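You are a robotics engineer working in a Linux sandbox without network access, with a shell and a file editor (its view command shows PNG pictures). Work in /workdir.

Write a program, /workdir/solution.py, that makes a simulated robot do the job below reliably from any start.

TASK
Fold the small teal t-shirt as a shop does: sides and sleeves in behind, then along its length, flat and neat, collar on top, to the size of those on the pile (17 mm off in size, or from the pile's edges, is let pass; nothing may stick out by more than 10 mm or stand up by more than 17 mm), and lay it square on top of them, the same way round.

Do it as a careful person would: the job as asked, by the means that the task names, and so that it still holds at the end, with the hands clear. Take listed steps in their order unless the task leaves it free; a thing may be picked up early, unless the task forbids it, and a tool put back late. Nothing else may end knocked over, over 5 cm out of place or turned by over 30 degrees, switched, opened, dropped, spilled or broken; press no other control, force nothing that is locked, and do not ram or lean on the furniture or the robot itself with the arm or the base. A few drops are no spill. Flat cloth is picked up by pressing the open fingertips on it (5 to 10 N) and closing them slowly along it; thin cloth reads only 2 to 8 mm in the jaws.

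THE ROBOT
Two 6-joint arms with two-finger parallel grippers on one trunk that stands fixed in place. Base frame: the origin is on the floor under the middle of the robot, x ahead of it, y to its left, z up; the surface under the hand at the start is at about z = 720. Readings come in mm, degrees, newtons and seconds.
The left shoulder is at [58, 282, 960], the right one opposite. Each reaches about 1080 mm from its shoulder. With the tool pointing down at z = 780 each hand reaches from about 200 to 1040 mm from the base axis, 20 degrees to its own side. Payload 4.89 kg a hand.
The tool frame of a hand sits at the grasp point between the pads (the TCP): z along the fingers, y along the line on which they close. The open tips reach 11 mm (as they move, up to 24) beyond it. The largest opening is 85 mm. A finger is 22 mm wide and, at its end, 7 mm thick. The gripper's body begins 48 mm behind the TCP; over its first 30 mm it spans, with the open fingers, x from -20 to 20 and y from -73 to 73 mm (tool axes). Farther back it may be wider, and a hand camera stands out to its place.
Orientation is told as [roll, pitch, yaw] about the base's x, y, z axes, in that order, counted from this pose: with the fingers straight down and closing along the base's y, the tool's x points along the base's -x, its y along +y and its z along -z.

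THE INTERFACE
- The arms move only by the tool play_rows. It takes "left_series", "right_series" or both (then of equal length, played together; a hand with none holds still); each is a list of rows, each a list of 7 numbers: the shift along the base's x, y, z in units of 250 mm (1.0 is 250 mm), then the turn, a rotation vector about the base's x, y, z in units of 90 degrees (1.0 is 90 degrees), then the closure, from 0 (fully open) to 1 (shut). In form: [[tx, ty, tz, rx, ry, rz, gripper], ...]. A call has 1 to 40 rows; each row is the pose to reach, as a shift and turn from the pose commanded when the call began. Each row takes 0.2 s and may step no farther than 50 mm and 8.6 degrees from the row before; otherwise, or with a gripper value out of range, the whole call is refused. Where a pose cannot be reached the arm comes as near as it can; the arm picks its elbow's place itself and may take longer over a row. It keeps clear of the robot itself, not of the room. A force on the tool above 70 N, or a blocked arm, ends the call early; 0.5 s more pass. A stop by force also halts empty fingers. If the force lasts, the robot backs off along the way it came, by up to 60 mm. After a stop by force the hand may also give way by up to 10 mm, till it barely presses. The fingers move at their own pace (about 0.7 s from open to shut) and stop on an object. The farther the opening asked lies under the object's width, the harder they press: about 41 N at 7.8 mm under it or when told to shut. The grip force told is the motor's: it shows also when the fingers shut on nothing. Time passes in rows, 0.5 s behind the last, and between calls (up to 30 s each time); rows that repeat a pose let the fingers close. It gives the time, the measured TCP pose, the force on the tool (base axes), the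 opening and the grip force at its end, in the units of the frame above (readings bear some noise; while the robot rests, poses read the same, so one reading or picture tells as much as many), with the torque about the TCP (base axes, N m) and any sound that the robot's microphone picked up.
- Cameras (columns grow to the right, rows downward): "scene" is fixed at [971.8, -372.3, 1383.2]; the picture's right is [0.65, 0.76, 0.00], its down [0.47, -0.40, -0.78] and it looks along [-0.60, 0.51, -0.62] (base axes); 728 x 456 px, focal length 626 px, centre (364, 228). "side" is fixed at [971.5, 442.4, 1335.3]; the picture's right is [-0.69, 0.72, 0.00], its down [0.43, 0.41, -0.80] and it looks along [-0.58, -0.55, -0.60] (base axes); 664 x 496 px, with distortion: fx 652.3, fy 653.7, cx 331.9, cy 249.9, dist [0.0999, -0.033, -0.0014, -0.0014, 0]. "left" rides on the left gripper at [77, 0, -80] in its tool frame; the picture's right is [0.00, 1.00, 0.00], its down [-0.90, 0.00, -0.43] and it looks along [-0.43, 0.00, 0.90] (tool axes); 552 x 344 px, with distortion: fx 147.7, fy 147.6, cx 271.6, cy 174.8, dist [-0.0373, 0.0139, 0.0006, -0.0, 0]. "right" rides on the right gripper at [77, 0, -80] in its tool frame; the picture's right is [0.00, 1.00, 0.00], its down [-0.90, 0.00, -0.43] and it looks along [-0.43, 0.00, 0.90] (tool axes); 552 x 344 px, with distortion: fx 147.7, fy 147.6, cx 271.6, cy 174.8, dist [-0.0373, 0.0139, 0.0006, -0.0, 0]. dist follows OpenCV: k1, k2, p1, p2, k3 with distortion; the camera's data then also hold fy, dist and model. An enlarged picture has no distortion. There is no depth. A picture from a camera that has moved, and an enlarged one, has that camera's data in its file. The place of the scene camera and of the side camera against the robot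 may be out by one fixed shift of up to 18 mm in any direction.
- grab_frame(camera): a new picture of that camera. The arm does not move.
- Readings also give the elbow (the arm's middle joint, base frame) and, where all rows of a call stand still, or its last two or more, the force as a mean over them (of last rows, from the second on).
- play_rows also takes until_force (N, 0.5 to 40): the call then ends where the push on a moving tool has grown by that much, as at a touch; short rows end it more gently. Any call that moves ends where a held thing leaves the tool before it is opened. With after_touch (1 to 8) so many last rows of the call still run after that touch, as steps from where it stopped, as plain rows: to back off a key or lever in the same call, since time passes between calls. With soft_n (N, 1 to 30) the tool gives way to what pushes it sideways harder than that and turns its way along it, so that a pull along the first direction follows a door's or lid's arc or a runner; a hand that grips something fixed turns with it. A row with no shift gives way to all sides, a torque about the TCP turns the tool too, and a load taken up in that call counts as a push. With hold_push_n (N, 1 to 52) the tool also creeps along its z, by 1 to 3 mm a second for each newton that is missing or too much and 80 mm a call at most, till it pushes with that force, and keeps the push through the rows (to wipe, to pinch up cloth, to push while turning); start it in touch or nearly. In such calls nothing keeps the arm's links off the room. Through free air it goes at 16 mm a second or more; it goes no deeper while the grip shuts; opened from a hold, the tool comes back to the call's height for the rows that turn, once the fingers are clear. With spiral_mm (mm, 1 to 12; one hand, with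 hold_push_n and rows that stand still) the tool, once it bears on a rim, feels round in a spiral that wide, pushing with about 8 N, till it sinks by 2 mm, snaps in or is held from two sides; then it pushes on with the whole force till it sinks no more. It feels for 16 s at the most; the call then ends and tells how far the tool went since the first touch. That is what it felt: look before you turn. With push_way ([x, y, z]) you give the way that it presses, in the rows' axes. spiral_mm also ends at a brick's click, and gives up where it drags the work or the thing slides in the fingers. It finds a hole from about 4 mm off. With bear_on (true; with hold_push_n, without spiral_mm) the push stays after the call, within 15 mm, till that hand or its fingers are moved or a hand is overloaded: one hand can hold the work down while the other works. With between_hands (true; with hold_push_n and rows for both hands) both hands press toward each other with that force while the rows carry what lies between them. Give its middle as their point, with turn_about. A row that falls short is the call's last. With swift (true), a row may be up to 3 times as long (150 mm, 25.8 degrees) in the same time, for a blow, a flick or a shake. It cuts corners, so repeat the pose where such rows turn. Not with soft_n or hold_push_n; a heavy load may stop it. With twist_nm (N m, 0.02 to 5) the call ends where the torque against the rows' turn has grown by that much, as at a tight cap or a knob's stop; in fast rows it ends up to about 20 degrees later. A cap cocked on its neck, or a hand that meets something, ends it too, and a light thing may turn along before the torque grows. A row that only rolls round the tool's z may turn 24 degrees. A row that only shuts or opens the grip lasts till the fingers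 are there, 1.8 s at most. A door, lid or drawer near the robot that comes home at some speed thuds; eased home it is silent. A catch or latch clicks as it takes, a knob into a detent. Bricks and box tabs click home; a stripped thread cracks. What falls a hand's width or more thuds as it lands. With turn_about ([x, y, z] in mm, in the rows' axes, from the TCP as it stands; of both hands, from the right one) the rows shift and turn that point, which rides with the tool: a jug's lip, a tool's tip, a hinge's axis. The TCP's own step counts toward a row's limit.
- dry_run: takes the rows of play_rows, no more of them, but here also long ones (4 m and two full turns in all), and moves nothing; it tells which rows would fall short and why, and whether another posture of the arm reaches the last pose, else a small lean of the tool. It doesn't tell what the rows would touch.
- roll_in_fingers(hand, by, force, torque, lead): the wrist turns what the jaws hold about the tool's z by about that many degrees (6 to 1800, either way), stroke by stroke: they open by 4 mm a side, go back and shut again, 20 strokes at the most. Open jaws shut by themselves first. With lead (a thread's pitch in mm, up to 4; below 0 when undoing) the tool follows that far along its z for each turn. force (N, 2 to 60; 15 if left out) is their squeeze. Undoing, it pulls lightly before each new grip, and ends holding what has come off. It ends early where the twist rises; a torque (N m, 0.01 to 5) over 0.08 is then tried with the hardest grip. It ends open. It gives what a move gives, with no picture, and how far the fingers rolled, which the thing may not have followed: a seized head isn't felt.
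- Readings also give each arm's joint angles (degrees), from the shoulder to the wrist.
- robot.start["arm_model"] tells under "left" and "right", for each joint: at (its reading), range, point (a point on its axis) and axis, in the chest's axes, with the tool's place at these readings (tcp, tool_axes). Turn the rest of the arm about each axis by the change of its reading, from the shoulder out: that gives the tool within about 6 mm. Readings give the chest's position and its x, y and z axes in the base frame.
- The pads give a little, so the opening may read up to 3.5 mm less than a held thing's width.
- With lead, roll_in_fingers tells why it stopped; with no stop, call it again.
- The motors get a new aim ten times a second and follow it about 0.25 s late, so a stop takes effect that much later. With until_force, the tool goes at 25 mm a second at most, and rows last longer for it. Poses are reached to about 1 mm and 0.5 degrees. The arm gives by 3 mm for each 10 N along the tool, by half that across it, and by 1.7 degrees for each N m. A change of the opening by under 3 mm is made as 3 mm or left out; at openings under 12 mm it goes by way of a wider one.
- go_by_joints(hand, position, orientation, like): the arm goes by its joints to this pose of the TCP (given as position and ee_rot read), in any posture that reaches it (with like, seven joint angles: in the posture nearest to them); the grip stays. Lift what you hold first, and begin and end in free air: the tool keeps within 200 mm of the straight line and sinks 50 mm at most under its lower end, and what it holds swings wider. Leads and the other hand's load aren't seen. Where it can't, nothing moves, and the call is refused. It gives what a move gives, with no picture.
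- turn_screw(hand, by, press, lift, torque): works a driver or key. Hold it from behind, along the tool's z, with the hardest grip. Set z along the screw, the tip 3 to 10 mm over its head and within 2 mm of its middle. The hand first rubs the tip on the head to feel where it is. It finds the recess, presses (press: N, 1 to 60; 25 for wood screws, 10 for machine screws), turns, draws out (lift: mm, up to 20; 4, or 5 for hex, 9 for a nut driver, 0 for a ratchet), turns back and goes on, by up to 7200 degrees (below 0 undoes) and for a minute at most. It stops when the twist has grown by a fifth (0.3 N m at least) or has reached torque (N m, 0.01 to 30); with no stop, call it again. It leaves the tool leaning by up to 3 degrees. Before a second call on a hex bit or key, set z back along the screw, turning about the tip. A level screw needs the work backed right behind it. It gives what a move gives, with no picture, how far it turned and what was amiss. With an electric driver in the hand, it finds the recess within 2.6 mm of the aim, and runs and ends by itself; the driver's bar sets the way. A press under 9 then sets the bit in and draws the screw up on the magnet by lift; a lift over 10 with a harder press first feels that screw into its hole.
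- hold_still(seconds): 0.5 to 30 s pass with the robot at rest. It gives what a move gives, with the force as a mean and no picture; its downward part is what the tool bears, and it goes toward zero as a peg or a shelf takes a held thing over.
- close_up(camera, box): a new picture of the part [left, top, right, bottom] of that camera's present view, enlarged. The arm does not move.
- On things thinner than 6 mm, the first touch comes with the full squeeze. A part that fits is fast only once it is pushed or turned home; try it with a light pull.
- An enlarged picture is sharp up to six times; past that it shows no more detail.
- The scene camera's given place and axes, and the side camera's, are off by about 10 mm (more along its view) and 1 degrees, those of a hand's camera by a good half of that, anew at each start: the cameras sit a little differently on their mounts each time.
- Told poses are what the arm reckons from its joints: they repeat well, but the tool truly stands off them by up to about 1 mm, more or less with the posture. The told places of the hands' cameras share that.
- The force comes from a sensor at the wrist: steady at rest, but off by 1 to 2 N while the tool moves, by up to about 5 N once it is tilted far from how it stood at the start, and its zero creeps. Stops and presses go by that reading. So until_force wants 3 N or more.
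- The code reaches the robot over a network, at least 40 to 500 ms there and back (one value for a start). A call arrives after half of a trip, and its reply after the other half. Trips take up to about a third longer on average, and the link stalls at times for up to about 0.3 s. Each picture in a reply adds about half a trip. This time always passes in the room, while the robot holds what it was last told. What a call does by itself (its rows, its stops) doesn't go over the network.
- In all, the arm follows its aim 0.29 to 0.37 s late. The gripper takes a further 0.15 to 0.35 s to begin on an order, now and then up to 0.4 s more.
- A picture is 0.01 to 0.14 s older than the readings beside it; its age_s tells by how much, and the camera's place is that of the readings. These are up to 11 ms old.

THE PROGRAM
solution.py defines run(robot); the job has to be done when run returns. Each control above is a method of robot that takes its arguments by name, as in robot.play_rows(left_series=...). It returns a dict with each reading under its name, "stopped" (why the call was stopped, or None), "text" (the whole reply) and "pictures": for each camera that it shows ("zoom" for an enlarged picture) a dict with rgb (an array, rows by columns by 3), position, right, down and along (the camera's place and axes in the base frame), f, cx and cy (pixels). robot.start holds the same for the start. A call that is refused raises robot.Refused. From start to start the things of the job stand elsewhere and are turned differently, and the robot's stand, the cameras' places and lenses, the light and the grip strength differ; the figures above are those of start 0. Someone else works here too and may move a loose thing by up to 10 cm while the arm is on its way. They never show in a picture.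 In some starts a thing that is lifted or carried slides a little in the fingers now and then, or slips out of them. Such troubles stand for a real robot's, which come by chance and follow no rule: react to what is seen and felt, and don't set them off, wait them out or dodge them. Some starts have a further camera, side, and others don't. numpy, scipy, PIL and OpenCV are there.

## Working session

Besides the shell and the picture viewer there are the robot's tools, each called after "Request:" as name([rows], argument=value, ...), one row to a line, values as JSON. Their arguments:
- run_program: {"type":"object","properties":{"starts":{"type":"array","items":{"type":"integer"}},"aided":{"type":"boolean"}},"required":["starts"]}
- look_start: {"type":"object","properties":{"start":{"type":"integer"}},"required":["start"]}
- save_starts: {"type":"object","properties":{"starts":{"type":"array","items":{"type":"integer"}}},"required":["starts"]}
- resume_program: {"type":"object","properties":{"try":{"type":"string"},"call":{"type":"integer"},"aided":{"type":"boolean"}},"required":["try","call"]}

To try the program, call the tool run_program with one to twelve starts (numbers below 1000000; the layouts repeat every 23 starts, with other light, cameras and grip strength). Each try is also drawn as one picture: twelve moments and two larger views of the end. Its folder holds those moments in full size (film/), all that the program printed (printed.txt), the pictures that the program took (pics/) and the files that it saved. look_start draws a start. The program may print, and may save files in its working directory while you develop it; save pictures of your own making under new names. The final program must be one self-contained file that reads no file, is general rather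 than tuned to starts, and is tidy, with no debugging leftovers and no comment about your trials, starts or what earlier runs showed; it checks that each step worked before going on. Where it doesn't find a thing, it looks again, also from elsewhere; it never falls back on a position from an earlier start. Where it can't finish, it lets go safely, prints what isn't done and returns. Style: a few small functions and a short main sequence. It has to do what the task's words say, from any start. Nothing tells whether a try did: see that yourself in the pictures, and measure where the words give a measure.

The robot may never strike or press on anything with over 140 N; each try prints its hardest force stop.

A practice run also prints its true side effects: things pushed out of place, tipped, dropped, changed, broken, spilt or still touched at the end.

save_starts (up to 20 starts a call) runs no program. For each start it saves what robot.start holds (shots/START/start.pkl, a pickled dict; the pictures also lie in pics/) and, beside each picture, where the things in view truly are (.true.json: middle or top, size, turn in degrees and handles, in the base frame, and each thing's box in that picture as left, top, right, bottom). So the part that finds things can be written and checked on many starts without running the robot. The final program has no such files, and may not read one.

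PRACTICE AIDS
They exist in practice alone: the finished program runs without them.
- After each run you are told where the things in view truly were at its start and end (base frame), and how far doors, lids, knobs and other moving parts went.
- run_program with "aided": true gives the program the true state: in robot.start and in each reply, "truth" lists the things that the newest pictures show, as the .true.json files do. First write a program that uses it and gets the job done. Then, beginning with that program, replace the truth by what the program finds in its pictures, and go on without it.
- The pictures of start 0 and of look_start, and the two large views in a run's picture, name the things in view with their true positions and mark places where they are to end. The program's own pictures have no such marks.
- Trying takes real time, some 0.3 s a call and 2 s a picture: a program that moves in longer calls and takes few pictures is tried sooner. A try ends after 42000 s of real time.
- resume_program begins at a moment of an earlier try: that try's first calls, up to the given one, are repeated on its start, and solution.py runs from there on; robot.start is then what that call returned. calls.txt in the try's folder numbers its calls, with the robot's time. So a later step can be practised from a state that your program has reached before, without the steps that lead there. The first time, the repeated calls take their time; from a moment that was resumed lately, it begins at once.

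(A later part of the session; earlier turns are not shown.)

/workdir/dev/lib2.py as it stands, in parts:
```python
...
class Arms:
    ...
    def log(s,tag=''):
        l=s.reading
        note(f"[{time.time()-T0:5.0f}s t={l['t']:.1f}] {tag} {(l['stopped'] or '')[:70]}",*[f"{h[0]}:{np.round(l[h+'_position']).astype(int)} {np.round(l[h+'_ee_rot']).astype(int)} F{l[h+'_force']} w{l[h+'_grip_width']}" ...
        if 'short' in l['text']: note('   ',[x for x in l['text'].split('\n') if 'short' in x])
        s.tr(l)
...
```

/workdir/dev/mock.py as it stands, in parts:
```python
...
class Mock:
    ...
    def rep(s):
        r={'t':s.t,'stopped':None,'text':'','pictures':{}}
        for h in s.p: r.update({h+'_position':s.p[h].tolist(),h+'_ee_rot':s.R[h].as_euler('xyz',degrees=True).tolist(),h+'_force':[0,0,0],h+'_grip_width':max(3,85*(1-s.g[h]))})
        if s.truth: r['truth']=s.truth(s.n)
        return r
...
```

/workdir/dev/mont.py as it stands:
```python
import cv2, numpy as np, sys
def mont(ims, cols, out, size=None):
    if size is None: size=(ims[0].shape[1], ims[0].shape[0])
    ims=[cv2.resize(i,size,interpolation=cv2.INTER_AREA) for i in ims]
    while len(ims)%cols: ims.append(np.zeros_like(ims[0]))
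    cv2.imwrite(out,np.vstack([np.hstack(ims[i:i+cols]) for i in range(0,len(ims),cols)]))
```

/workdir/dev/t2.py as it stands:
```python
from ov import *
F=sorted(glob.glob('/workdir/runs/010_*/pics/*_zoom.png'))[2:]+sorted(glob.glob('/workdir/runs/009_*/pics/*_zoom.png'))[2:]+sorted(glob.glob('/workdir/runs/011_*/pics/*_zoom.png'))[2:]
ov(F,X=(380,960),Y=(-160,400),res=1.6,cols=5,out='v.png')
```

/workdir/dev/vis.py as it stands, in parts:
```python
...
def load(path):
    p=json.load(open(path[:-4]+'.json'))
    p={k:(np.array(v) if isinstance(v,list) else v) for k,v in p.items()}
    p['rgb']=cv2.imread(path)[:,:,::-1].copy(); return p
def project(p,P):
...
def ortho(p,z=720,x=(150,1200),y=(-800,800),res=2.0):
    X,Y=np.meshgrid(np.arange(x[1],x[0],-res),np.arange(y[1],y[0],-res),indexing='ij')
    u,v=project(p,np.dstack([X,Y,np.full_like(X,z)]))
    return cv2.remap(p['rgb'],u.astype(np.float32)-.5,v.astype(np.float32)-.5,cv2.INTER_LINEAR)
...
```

View /workdir/dev/v.png

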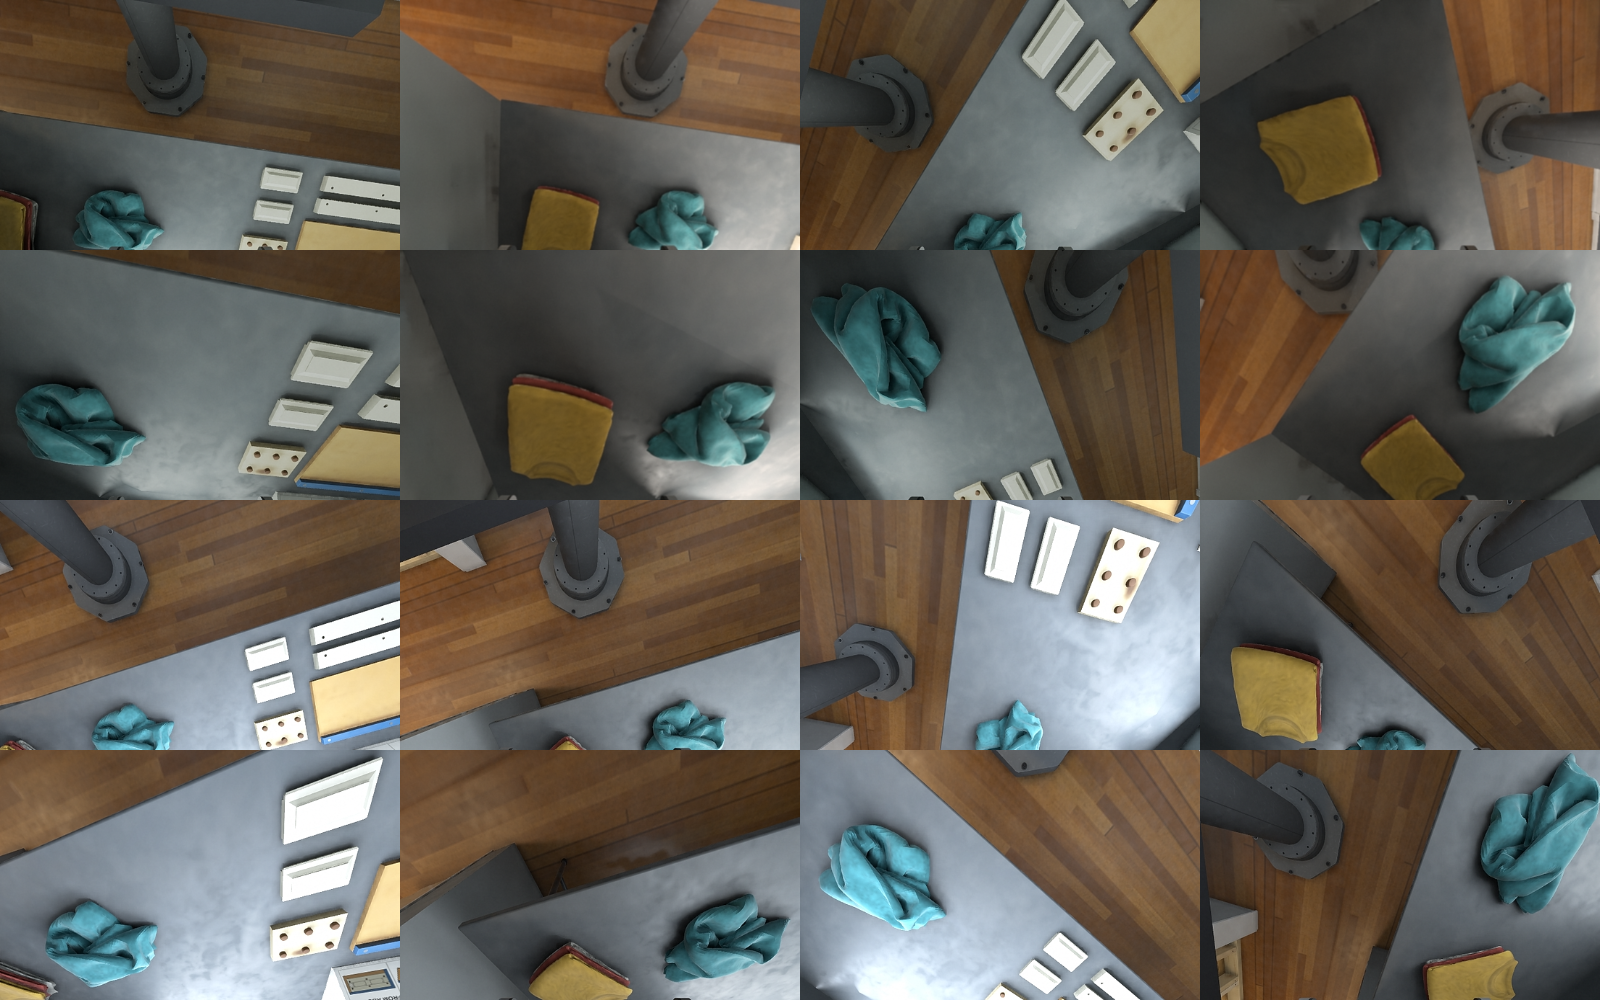

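```bash
cd /workdir/dev; cat > lay.py <<'E'
import json,glob,numpy as np,pickle
SH={0:(0,0),1:(-50,-50),2:(-50,50),3:(0,0),4:(100,-100),5:(0,50),6:(0,100),7:(100,0),8:(-50,100),9:(100,150),10:(106,35),11:(-100,-200),12:(50,-50),13:(150,50),14:(-50,50),15:(0,150),16:(0,50),17:(-50,-150),18:(-35,35),19:(0,-100),20:(100,50),21:(-50,-50),22:(50,-50)}
def frameT(s):
    s%=23; a=np.radians(-45 if s in(10,18) else 0); return np.array(SH[s],float),np.array([[np.cos(a),np.sin(a)],[-np.sin(a),np.cos(a)]])
def fromT(s,p): o,R=frameT(s); return np.asarray(p,float)@R+o
def toT(s,p): o,R=frameT(s); return (np.asarray(p,float)[...,:2]-o)@R.T
def things(s):
    T={}
    for f in glob.glob(f'/workdir/shots/{s%23}/pics/*.true.json'):
        for t in json.load(open(f))['things']: T[(t['name'],tuple(t['centre']))]=t
    return list(T.values())
def pile(s): return sorted([t for t in things(s) if 'folded' in t['name']],key=lambda t:-t['centre'][2])[0]
def heap(s): return [t for t in things(s) if 'teal' in t['name']][0]
E
cat > cal.py <<'E'
import glob,time,itertools,numpy as np,cv2
from scipy.spatial.transform import Rotation
from scipy.optimize import least_squares
from vis import load,project
from lay import *
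def frame(p): return np.c_[p['right'],p['down'],p['along']]
def corrected(p,m):
    A=frame(p); B=A@Rotation.from_rotvec(m[3:],degrees=True).as_matrix()
    return dict(p,position=p['position']+A@m[:3],right=B[:,0],down=B[:,1],along=B[:,2])
def feats(p,off=.5):
    g=cv2.createCLAHE(3,(4,4)).apply(cv2.cvtColor(p['rgb'],cv2.COLOR_RGB2GRAY))
    k,d=cv2.SIFT_create(1500,contrastThreshold=.02).detectAndCompute(g,None)
    uv=np.array([x.pt for x in k])+off-.25
    return np.c_[(uv-[p['cx'],p['cy']])/p['f'],np.ones(len(uv))],d
def gaps(pa,pb,a,b):
    a=a@frame(pa).T; b=b@frame(pb).T; t=pb['position']-pa['position']
    return (np.cross(a,b)@t)/np.sqrt((np.cross(t,a)**2).sum(1)+(np.cross(t,b)**2).sum(1))*250
def calibrate(V,off=.5,verbose=False):
    F=[feats(p,off) for h,p in V]; M=[]
    for i,j in itertools.combinations(range(len(V)),2):
        m=np.array([(x.queryIdx,x.trainIdx) for x,y in cv2.BFMatcher().knnMatch(F[i][1],F[j][1],k=2) if x.distance<.75*y.distance]).reshape(-1,2).astype(int)
        a,b=F[i][0][m[:,0]],F[j][0][m[:,1]]; ok=np.abs(gaps(V[i][1],V[j][1],a,b))<8
        if ok.sum()>3: M.append((i,j,a[ok],b[ok]))
    def res(x):
        P=[corrected(p,x.reshape(2,6)[h]) for h,p in V]
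        return np.concatenate([gaps(P[i],P[j],a,b)/np.sqrt(max(1,len(a)/40)) for i,j,a,b in M]+[x/np.tile([10,10,10,1.2,1.2,1.2],2)*.5])
    x=np.zeros(12)
    for sc in (2,.5): x=least_squares(res,x,loss='cauchy',f_scale=sc).x
    if verbose: print([(i,j,len(a)) for i,j,a,b in M],np.median(np.abs(res(x))).round(2))
    return x.reshape(2,6)
def pegerr(s,p):
    out=[]
    lab=cv2.cvtColor(p['rgb'],cv2.COLOR_RGB2LAB).astype(float)
    P=[t['centre'] for t in things(s) if 'walnut peg'==t['name']]
    from vis import ortho
    for c in P:
        u,v=project(p,[c[0],c[1],743])
        if not(12<u<540 and 12<v<335): continue
        im=ortho(p,743,(c[0]-22,c[0]+22),(c[1]-22,c[1]+22),.5).astype(float).sum(2)
        m=(im<(np.percentile(im,2)+np.percentile(im,70))/2).astype(np.uint8); n,l,st,ce=cv2.connectedComponentsWithStats(m)
        k=[i for i in range(1,n) if 400<st[i,4]<1400 and st[i,2]<52 and st[i,3]<52]
        if k: out.append([22-ce[k[0]][1]*.5,22-ce[k[0]][0]*.5])
    return np.median(out,0).round(1) if len(out)>1 else None
if __name__=='__main__':
  for s in (0,4,5,6,9,10,11,13,15,17,18,20):
    V=[(i%2,load(f)) for i,f in enumerate(sorted(glob.glob(f'../runs/013_start{s}/pics/*zoom.png')))]
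    t=time.time(); x=calibrate(V,verbose=s in(0,9)); 
    print(s,'%.1fs'%(time.time()-t),x.round(1).tolist())
    print('   ',*[f'{"LR"[h]}{pegerr(s,p)}->{pegerr(s,corrected(p,x[h]))}' for h,p in V if pegerr(s,p) is not None])
E
python cal.py
```

```text
[(0, 1, 64), (0, 2, 80), (0, 3, 9), (0, 4, 24), (0, 6, 101), (0, 7, 14), (1, 2, 34), (1, 3, 47), (1, 5, 12), (1, 6, 14), (1, 7, 69), (2, 4, 12), (2, 6, 28), (2, 7, 30), (3, 5, 13), (3, 6, 12), (3, 7, 30), (4, 6, 18), (5, 7, 12), (6, 7, 8)] 0.19
0 1.4s [[1.8, -2.4, -2.3, -0.1, -0.0, 0.1], [3.5, -0.8, 4.0, 0.3, 0.1, -0.0]]
    L[-1.1 -3.2]->[-0.4 -0.2] L[ 1.5 -2.3]->[-0.6 -0.7]
4 1.9s [[4.4, -3.5, -0.1, 0.0, -0.2, -0.0], [1.0, 1.3, -11.9, -0.4, 0.4, -0.4]]
    L[-2.6 -4.2]->[-3.1 -0.9] L[ 2.5 -2.7]->[-2.7 -1.9]
5 1.9s [[-5.8, -1.6, -8.2, -0.3, -0.0, -0.4], [-6.5, -4.0, -3.3, -0.1, 0.3, -0.4]]
    L[-1.5  2.5]->[-2.4  0.8] L[ 4.  -1.2]->[-2.5  2.2] L[-0.3  2. ]->[-4.6 -0. ]
6 1.7s [[-4.1, -3.3, 1.0, 0.4, 0.3, -0.0], [-0.2, 3.5, -21.6, 0.0, 0.3, 0.0]]
    L[ 0.8 -5.9]->[-5.2 -2.9] L[4.2 2.3]->[-4.3 -4.4]
[(0, 1, 106), (0, 2, 93), (0, 3, 56), (0, 4, 20), (0, 6, 133), (0, 7, 19), (1, 2, 50), (1, 3, 77), (1, 4, 11), (1, 5, 8), (1, 6, 46), (1, 7, 96), (2, 3, 9), (2, 4, 24), (2, 6, 37), (2, 7, 54), (3, 4, 9), (3, 5, 11), (3, 6, 73), (3, 7, 38), (4, 5, 49), (4, 6, 22), (5, 7, 11), (6, 7, 10)] 0.12
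9 2.0s [[-2.9, -0.2, -6.2, -0.7, -0.2, 0.3], [-0.2, -3.3, -2.8, -0.3, 0.6, 0.0]]
    L[-6.2  4.8]->[-3.4  1.1] L[-14.9  -2.3]->[-4.4 -0.8]
10 1.8s [[-1.0, 0.7, -1.9, 0.0, -0.0, -0.1], [-1.8, -3.7, -3.9, 0.2, -0.1, -0.5]]
   
11 1.5s [[-4.5, 0.1, 9.5, -0.0, 0.2, -0.2], [0.7, -5.6, 3.2, -0.3, 0.2, -0.5]]
    L[-1.1  5.8]->[-1.2 -0.3] L[1.7 7.9]->[-1.5 -0.4] L[-4.   5.6]->[-1.4 -1.1] L[-3.2  1.4]->[-0.9 -0.5]
13 2.1s [[-0.7, -7.5, 9.2, 0.1, -0.1, 0.1], [-1.2, 1.0, 13.5, -0.4, 0.3, -0.1]]
    L[8.9 2.7]->[-2.2 -1.2] L[ 4.6 -0.1]->[-2.3 -0.8] L[6.9 6.5]->[-4.9 -1.3]
15 2.2s [[2.9, -2.5, 4.6, 0.6, 0.4, -0.2], [1.3, 1.4, 2.4, 0.3, 0.1, 0.5]]
    L[ 1.5 -2.8]->[-2.   3.1] L[11.9  6.5]->[-1.   3.2]
17 2.1s [[-8.2, 3.2, -2.1, 0.2, -0.0, 0.2], [-4.9, -4.2, 8.6, 0.0, -0.2, 0.5]]
    L[-0.6  3.8]->[ 2.2 -3.2] L[5.2 0.8]->[ 1.5 -2.2] L[-1.3  2.6]->[ 1.9 -2.5]
18 1.6s [[0.2, -0.3, -2.3, -0.1, 0.5, 0.4], [-1.0, -5.9, -3.9, 0.1, 0.1, 0.7]]
    L[-7.8  2. ]->[-1.1  1.2] L[-4.1 -1.8]->[-2.7  1.6] R[ 0.9 -2.6]->[ 7.6 -8.9] L[ 2.4 -2.3]->[-1.2  0.3] R[15.1 15.5]->None
20 2.0s [[1.4, -3.1, 4.9, -0.1, -0.5, -0.1], [1.6, 0.9, -1.0, 0.2, -0.5, 0.1]]
   
```

```bash
cd /workdir/dev; cat > cal2.py <<'E'
from cal import *
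from vis import ortho
def feats(p,c,res=1.6,R=560):
    X=(c[0]-R,c[0]+R); Y=(c[1]-R*1.3,c[1]+R*1.3)
    im=ortho(p,735,X,Y,res); g=cv2.cvtColor(im,cv2.COLOR_RGB2GRAY)
    m=cv2.erode((ortho(dict(p,rgb=np.full_like(p['rgb'],255)),735,X,Y,res)[:,:,0]==255).astype(np.uint8),np.ones((15,15)))
    g=np.clip(np.log(g+12.)*90-240,0,255).astype(np.uint8)
    k,d=cv2.SIFT_create(1200,contrastThreshold=.01).detectAndCompute(g,m)
    uv=np.array([x.pt for x in k])-.25
    P=np.c_[X[1]-uv[:,1]*res,Y[1]-uv[:,0]*res,np.full(len(uv),735)]
    r=(P-p['position'])@frame(p)
    return r/np.linalg.norm(r,axis=1,keepdims=True),d,np.array([x.angle for x in k])
def calibrate(V,c,verbose=False,pr=(4,4,7,.4,.4,.4),w=.3):
    F=[feats(p,c) for h,p in V]; M=[]
    for i,j in itertools.combinations(range(len(V)),2):
        m=np.array([(x.queryIdx,x.trainIdx) for x,y in cv2.BFMatcher().knnMatch(F[i][1],F[j][1],k=2) if x.distance<.8*y.distance]).reshape(-1,2).astype(int)
        a,b=F[i][0][m[:,0]],F[j][0][m[:,1]]; ok=(np.abs(gaps(V[i][1],V[j][1],a,b))<8)&(np.cos(np.radians(F[i][2][m[:,0]]-F[j][2][m[:,1]]))>.95)
        if ok.sum()>3: M.append((i,j,a[ok],b[ok]))
    def res(x,sc):
        P=[corrected(p,x.reshape(2,6)[h]) for h,p in V]
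        r=np.concatenate([gaps(P[i],P[j],a,b) for i,j,a,b in M])
        return np.r_[sc*np.sign(r)*np.sqrt(np.log1p((r/sc)**2)),x/np.tile(pr,2)*w]
    x=np.zeros(12)
    for sc in (2,.4): x=least_squares(res,x,args=(sc,)).x
    if verbose: print([(i,j,len(a)) for i,j,a,b in M],np.median(np.abs(res(x,9))).round(2))
    return x.reshape(2,6)
if __name__=='__main__':
  for s in (0,4,5,6,9,10,11,13,15,17,18,20):
    V=[(i%2,load(f)) for i,f in enumerate(sorted(glob.glob(f'../runs/013_start{s}/pics/*zoom.png')))]
    t=time.time(); x=calibrate(V,np.array(heap(s)['centre'][:2])-[150,0],verbose=s in(0,9)); 
    print(s,'%.1fs'%(time.time()-t),x.round(1).tolist())
    print('   ',*[f'{"LR"[h]}{pegerr(s,p)}->{pegerr(s,corrected(p,x[h]))}' for h,p in V if pegerr(s,p) is not None])
E
python cal2.py
```

```text
[(0, 1, 39), (0, 2, 101), (0, 3, 17), (0, 4, 45), (0, 5, 7), (0, 6, 152), (0, 7, 27), (1, 2, 32), (1, 3, 43), (1, 5, 18), (1, 6, 17), (1, 7, 74), (2, 3, 8), (2, 4, 35), (2, 6, 57), (2, 7, 38), (3, 5, 33), (3, 6, 10), (3, 7, 49), (4, 6, 38), (5, 6, 4), (5, 7, 33), (6, 7, 10)] 0.23
0 3.2s [[1.8, -3.9, -1.4, -0.2, -0.0, 0.1], [4.0, -0.7, 5.2, 0.3, 0.1, -0.0]]
    L[-1.1 -3.2]->[-1.3 -0.4] L[ 1.5 -2.3]->[-1.8 -1.6]
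4 2.8s [[5.0, -2.8, -1.8, 0.0, -0.2, -0.1], [1.2, 1.4, -13.2, -0.4, 0.4, -0.5]]
    L[-2.6 -4.2]->[-2.4  0.3] L[ 2.5 -2.7]->[-2.3 -0.5]
5 2.8s [[-5.8, -1.9, -7.8, -0.4, -0.1, -0.3], [-6.3, -2.7, -1.7, 0.1, 0.2, -0.4]]
    L[-1.5  2.5]->[-1.9  0.1] L[ 4.  -1.2]->[-2.1  1.6] L[-0.3  2. ]->[-4.1 -0.4]
6 3.9s [[-3.4, -3.4, 0.6, 0.4, 0.3, -0.1], [-0.6, 3.2, -21.7, -0.0, 0.3, 0.0]]
    L[ 0.8 -5.9]->[-5.  -2.2] L[4.2 2.3]->[-4.7 -3.7]
[(0, 1, 61), (0, 2, 118), (0, 3, 23), (0, 4, 21), (0, 6, 99), (0, 7, 28), (1, 2, 48), (1, 3, 62), (1, 4, 4), (1, 5, 6), (1, 6, 34), (1, 7, 102), (2, 3, 9), (2, 4, 39), (2, 6, 73), (2, 7, 47), (3, 5, 7), (3, 6, 21), (3, 7, 45), (4, 5, 20), (4, 6, 33), (5, 7, 11), (6, 7, 16)] 0.15
9 3.1s [[-3.2, 1.3, -7.4, -0.7, -0.2, 0.3], [-0.8, -0.2, -2.2, -0.2, 0.6, -0.0]]
    L[-6.2  4.8]->[-2.2  1.2] L[-14.9  -2.3]->[-2.4  0.2]
10 3.0s [[-0.9, -4.3, -2.5, -0.1, -0.0, -0.2], [-2.4, -4.6, -1.8, 0.1, 0.0, -0.6]]
   
11 3.0s [[-4.9, -0.6, 9.0, -0.1, 0.2, -0.1], [0.5, -5.4, 4.3, -0.3, 0.2, -0.3]]
    L[-1.1  5.8]->[-1.  -0.5] L[1.7 7.9]->[-1.4 -0.1] L[-4.   5.6]->[-1.5 -1.1] L[-3.2  1.4]->[-0.6 -0.9]
13 3.3s [[-1.5, -7.9, 9.4, 0.1, -0.1, 0.1], [-1.3, 0.2, 13.8, -0.4, 0.3, -0.0]]
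    L[8.9 2.7]->[-2.4 -2. ] L[ 4.6 -0.1]->[-2.9 -1. ] L[6.9 6.5]->[-5.1 -1.9]
15 2.9s [[2.9, -1.9, 5.4, 0.7, 0.3, -0.1], [1.4, 1.8, 1.1, 0.3, 0.1, 0.4]]
    L[ 1.5 -2.8]->[-1.7  2.1] L[11.9  6.5]->[-0.5  2.4]
17 3.1s [[-8.1, 3.0, -2.6, 0.2, 0.0, 0.1], [-4.2, -4.1, 8.6, -0.0, -0.1, 0.3]]
    L[-0.6  3.8]->[ 1.6 -2.2] L[5.2 0.8]->[ 0.9 -1.5] L[-1.3  2.6]->[ 1.  -2.1]
18 2.9s [[0.5, -1.3, -3.3, -0.2, 0.5, 0.4], [-0.6, -8.4, -5.6, -0.1, 0.0, 0.6]]
    L[-7.8  2. ]->[-0.7  1.5] L[-4.1 -1.8]->[-2.9  1.7] R[ 0.9 -2.6]->[ 6.4 -7.9] L[ 2.4 -2.3]->[-1.2 -0.3] R[15.1 15.5]->None
20 2.8s [[1.8, -2.3, 3.8, -0.0, -0.5, -0.1], [1.5, 0.8, -3.9, 0.2, -0.5, 0.1]]
   
```

```bash
cd /workdir/dev; cat > t1.py <<'E'
from vis import *
from mont import mont
ims=[]
for s in (0,3,7,9,10,11,13,15,18,20,21,22):
    st=pickle.load(open(f'../shots/{s}/start.pkl','rb'))
    for h in('left','right'):
        im=ortho(st['pictures'][h],720,(100,1150),(-900,800),5)[:,:,::-1].copy(); cv2.putText(im,f"{s} {np.round(st[h+'_position']).astype(int)}",(0,12),0,.4,(255,255,255)); ims.append(im)
mont(ims,6,'v.png')
E
python t1.py; python -c "
import pickle,numpy as np
for s in range(23):
    st=pickle.load(open(f'../shots/{s}/start.pkl','rb')); print(s,st['left_position'],st['right_position'],st['left_ee_rot'],st['right_ee_rot'],st['chest position'], st['left_grip_width'])"
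```

```text
0 [547.3, 277.3, 1067.7] [620.9, -259.2, 1020.0] [0.0, 0.0, 0.0] [0.0, 0.0, 0.0] [0.1, 0.0, 959.9] 85.2
1 [687.9, 217.2, 986.6] [563.6, -264.7, 1011.4] [0.0, 0.0, 0.0] [0.0, 0.0, 0.0] [-0.0, 0.1, 960.0] 85.2
2 [675.3, 404.9, 1039.4] [628.9, -182.0, 1072.3] [0.0, 0.0, -0.1] [0.0, 0.0, 0.0] [0.1, -0.1, 960.0] 85.1
3 [520.3, 311.9, 1036.8] [605.4, -171.7, 1044.3] [0.0, -0.2, 0.0] [0.0, 0.0, 0.0] [0.1, 0.1, 959.9] 85.3
4 [627.3, 197.5, 1033.2] [661.9, -349.7, 995.7] [-0.1, 0.0, 0.0] [0.0, -0.1, -0.1] [-0.1, -0.0, 960.0] 85.3
5 [626.0, 306.5, 1052.2] [545.1, -131.5, 1040.1] [0.0, 0.0, 0.0] [0.0, -0.1, 0.0] [0.1, 0.0, 960.0] 85.2
6 [520.9, 318.4, 1001.9] [620.2, -104.4, 987.2] [0.0, 0.0, -0.1] [-0.1, 0.0, 0.1] [-0.1, -0.0, 960.0] 85.2
7 [663.5, 356.5, 1075.1] [612.5, -272.0, 1004.4] [0.0, 0.0, 0.0] [0.0, 0.0, 0.0] [-0.0, 0.0, 960.0] 85.1
8 [535.6, 326.4, 985.4] [554.8, -80.1, 1052.5] [0.0, 0.0, 0.0] [0.0, 0.0, 0.0] [0.1, 0.1, 960.0] 85.2
9 [558.4, 398.9, 1043.3] [550.2, -106.1, 1070.4] [0.1, 0.0, 0.0] [0.0, 0.0, 0.0] [0.1, 0.1, 959.9] 85.3
10 [558.4, -51.1, 1035.7] [371.5, -564.8, 1076.6] [0.0, 0.1, 0.1] [-0.1, 0.1, 0.1] [0.0, 0.1, 960.0] 85.2
11 [549.6, 108.2, 1073.6] [634.3, -423.8, 1081.7] [0.0, 0.0, 0.0] [0.0, 0.0, 0.0] [-0.1, 0.1, 959.8] 85.3
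12 [531.4, 177.9, 1076.7] [704.2, -371.9, 1050.2] [0.1, 0.0, -0.1] [-0.1, 0.0, 0.0] [0.1, 0.0, 960.0] 85.2
13 [694.7, 357.2, 991.4] [543.3, -137.9, 1068.6] [0.0, 0.0, 0.0] [0.0, 0.0, 0.0] [0.0, 0.0, 960.0] 85.0
14 [520.5, 321.3, 1038.2] [532.0, -176.9, 1077.9] [-0.1, 0.0, -0.1] [0.0, 0.0, 0.0] [0.1, 0.0, 960.1] 85.0
15 [511.0, 352.1, 1001.7] [598.8, -82.1, 1027.9] [0.0, -0.1, -0.1] [0.0, -0.1, 0.0] [-0.1, -0.1, 960.0] 85.2
16 [631.7, 405.9, 1005.5] [533.3, -172.8, 1077.7] [0.0, 0.0, 0.0] [0.0, 0.0, 0.0] [-0.1, -0.0, 960.0] 85.3
17 [552.7, 90.6, 1033.5] [572.6, -329.8, 1034.8] [0.1, -0.1, 0.0] [0.0, 0.0, 0.0] [0.1, 0.0, 960.2] 85.1
18 [558.5, -45.4, 1019.2] [447.8, -475.4, 1039.3] [0.0, 0.0, 0.0] [0.0, 0.0, 0.1] [0.1, 0.0, 959.9] 85.2
19 [683.0, 257.8, 981.8] [676.6, -358.5, 976.8] [0.0, -0.1, -0.1] [0.0, 0.0, 0.0] [-0.0, 0.1, 960.0] 85.2
20 [511.2, 230.0, 1061.2] [673.3, -189.6, 1009.4] [0.0, 0.0, 0.0] [0.0, 0.0, 0.0] [-0.0, -0.0, 960.0] 85.3
21 [529.3, 183.3, 1029.7] [594.3, -244.7, 1028.2] [0.0, 0.1, 0.0] [0.0, 0.0, 0.0] [0.0, 0.1, 960.0] 85.2
22 [580.5, 211.9, 1036.6] [510.7, -231.8, 1016.1] [0.0, 0.0, 0.1] [0.0, -0.1, 0.0] [-0.0, 0.2, 959.8] 85.3
```

View /workdir/dev/v.png

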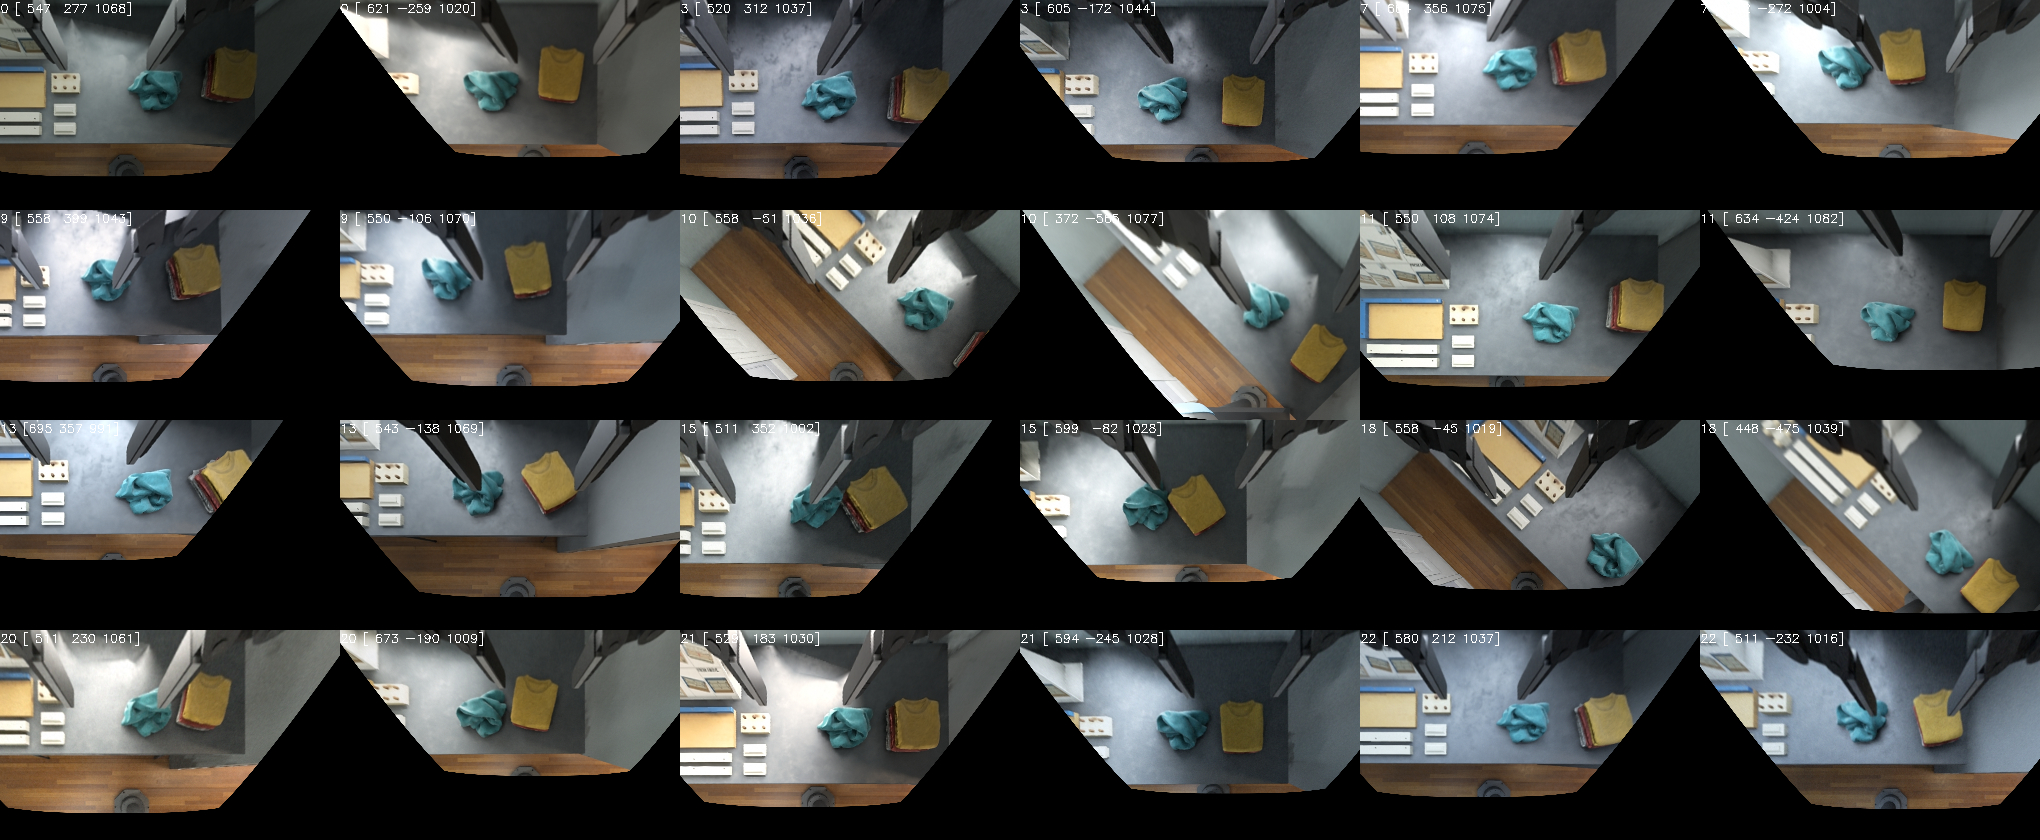

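```bash
cd /workdir/dev; python col.py; python - <<'E'
import pickle,glob
d=pickle.load(open('../runs/013_start0/dry.pkl','rb'))
for rows,t in d[:14]: print(rows['left'][-1].round(),rows['right'][-1].round(),t[:700]); print()
E
```

```text
Counter({'ok': 921, 'the arm would meet the other arm': 399})

25147 399
[[286. 264. 225. 146. 148. 148. 209. 171.]
 [264. 249. 211. 131. 133. 133. 197. 171.]
 [225. 211. 190.  68.  40.  39. 100. 100.]
 [146. 131.  68.  11.   4.   5.  70.  46.]
 [148. 133.  40.   4.   3.   4.  69.  50.]
 [148. 133.  39.   5.   4.   4.   5.   4.]
 [209. 197. 100.  70.  69.   5.   3.   1.]
 [171. 171. 100.  46.  50.   4.   1.   2.]]
[ 5. 34. 53. 64. 70. 72. 78. 82.]
[ 642. -121.  765.  -95.   -9.  -10.   30.] [ 582. -173.  743.  -60.    8.   11.   30.] every row is in reach

[659. 149. 762. -82.  -9.   2.  30.] [630. -62. 769. -25.  -9. -16.  30.] every row is in reach

[803.  45. 723. -53. -17.   4.  30.] [555.  96. 730. -98.   5.   2.  30.] every row is in reach

[561. -47. 756.  70.   1.  13.  30.] [699.  38. 766.  32.  -7.  -6.  30.] left hand would fall short: row 28, 29, 30, 38, 39, 40 (row 28: the arm would meet the other arm; short by 9.0 mm and 2.0 degrees; another posture of the arm reaches the last pose)
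right hand would fall short: row 29, 30, 39, 40 (row 29: the arm would meet the other arm; short by 8.0 mm and 1.0 degrees; another posture of the arm reaches the last pose)

[ 516. -198.  765.  -24.    5.    9.   30.] [661. -86. 735. -80.  -1.   0.  30.] left hand would fall short: row 28, 29, 30, 31, 32, 33, 34, 35, 36, 37, 38, 39, 40 (row 28: the arm would meet the other arm; short by 4.0 mm and 0.0 degrees; no clear posture reaches the last pose from here)

[543. -48. 729.  28.  -3.  10.  30.] [ 622. -179.  738.  -84.  -15.    0.   30.] every row is in reach

[698. 273. 729.  62.  -8.  -5.  30.] [620.   7. 744. -24.  -7.  -9.  30.] every row is in reach

[884. -25. 722.  10.   1. -14.  30.] [663. 128. 746.  37.   4. -10.  30.] left hand would fall short: row 40 (row 40: the arm would meet the other arm; short by 9.0 mm and 0.0 degrees; another posture of the arm reaches the last pose)
right hand would fall short: row 39, 40 (row 39: the arm would meet the other arm; short by 4.0 mm and 0.0 degrees; another posture of the arm reaches the last pose)

[ 488.  233. 1126.  -91.  -14.    4.   30.] [ 708.  120. 1147.   38.    4.   13.   30.] every row is in reach

[547.  -6. 797. -88.  -1.  -1.  30.] [710. -81. 807.   3.  -5.  -3.  30.] every row is in reach

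[631. 139. 820.  32. -25.  10.  30.] [622. -45. 818. -51.  -6.  -0.  30.] every row is in reach

[625. -30. 826.  45.  -5.  10.  30.] [ 775. -245.  835.   71.  -16.    2.   30.] every row is in reach

[764. 166. 827.  26.  -2.  -1.  30.] [667.   8. 818. -71.  -1.  -4.  30.] every row is in reach

[647. 151. 805.  11.   8. -22.  30.] [356. 148. 798. -44.  -0.  -2.  30.] every row is in reach
```

```bash
cd /workdir/dev; cat > t1.py <<'E'
from vis import *
from mont import mont
import glob,re
ims=[]
for d in sorted(glob.glob('/workdir/runs/008_*')):
    f=sorted(glob.glob(d+'/pics/*_zoom.png'))[0]; L=open(d+'/log.txt').read().split('\n')
    i=[k for k,l in enumerate(L) if 'p2 down' in l][0]; c=np.array(eval(re.search(r'T (\[\[.*\]\])',L[i-1]).group(1)))[:2]
    X=(470,680);Y=(60,300); im=ortho(load(f),724,X,Y,.7); im=np.clip(im*(200/np.percentile(im[...,1],90)),0,255).astype(np.uint8)[:,:,::-1].copy()
    for p in c: cv2.circle(im,(int((Y[1]-p[1])/.7),int((X[1]-p[0])/.7)),5,(0,0,255),1)
    cv2.putText(im,d[-8:]+' '+L[2][-7:]+' '+[l for l in L if l.startswith('d ')][1][:7],(0,290),0,.5,(0,0,255)); ims.append(im)
mont(ims,6,'v.png')
E
python t1.py
```

```text
(no output)
```

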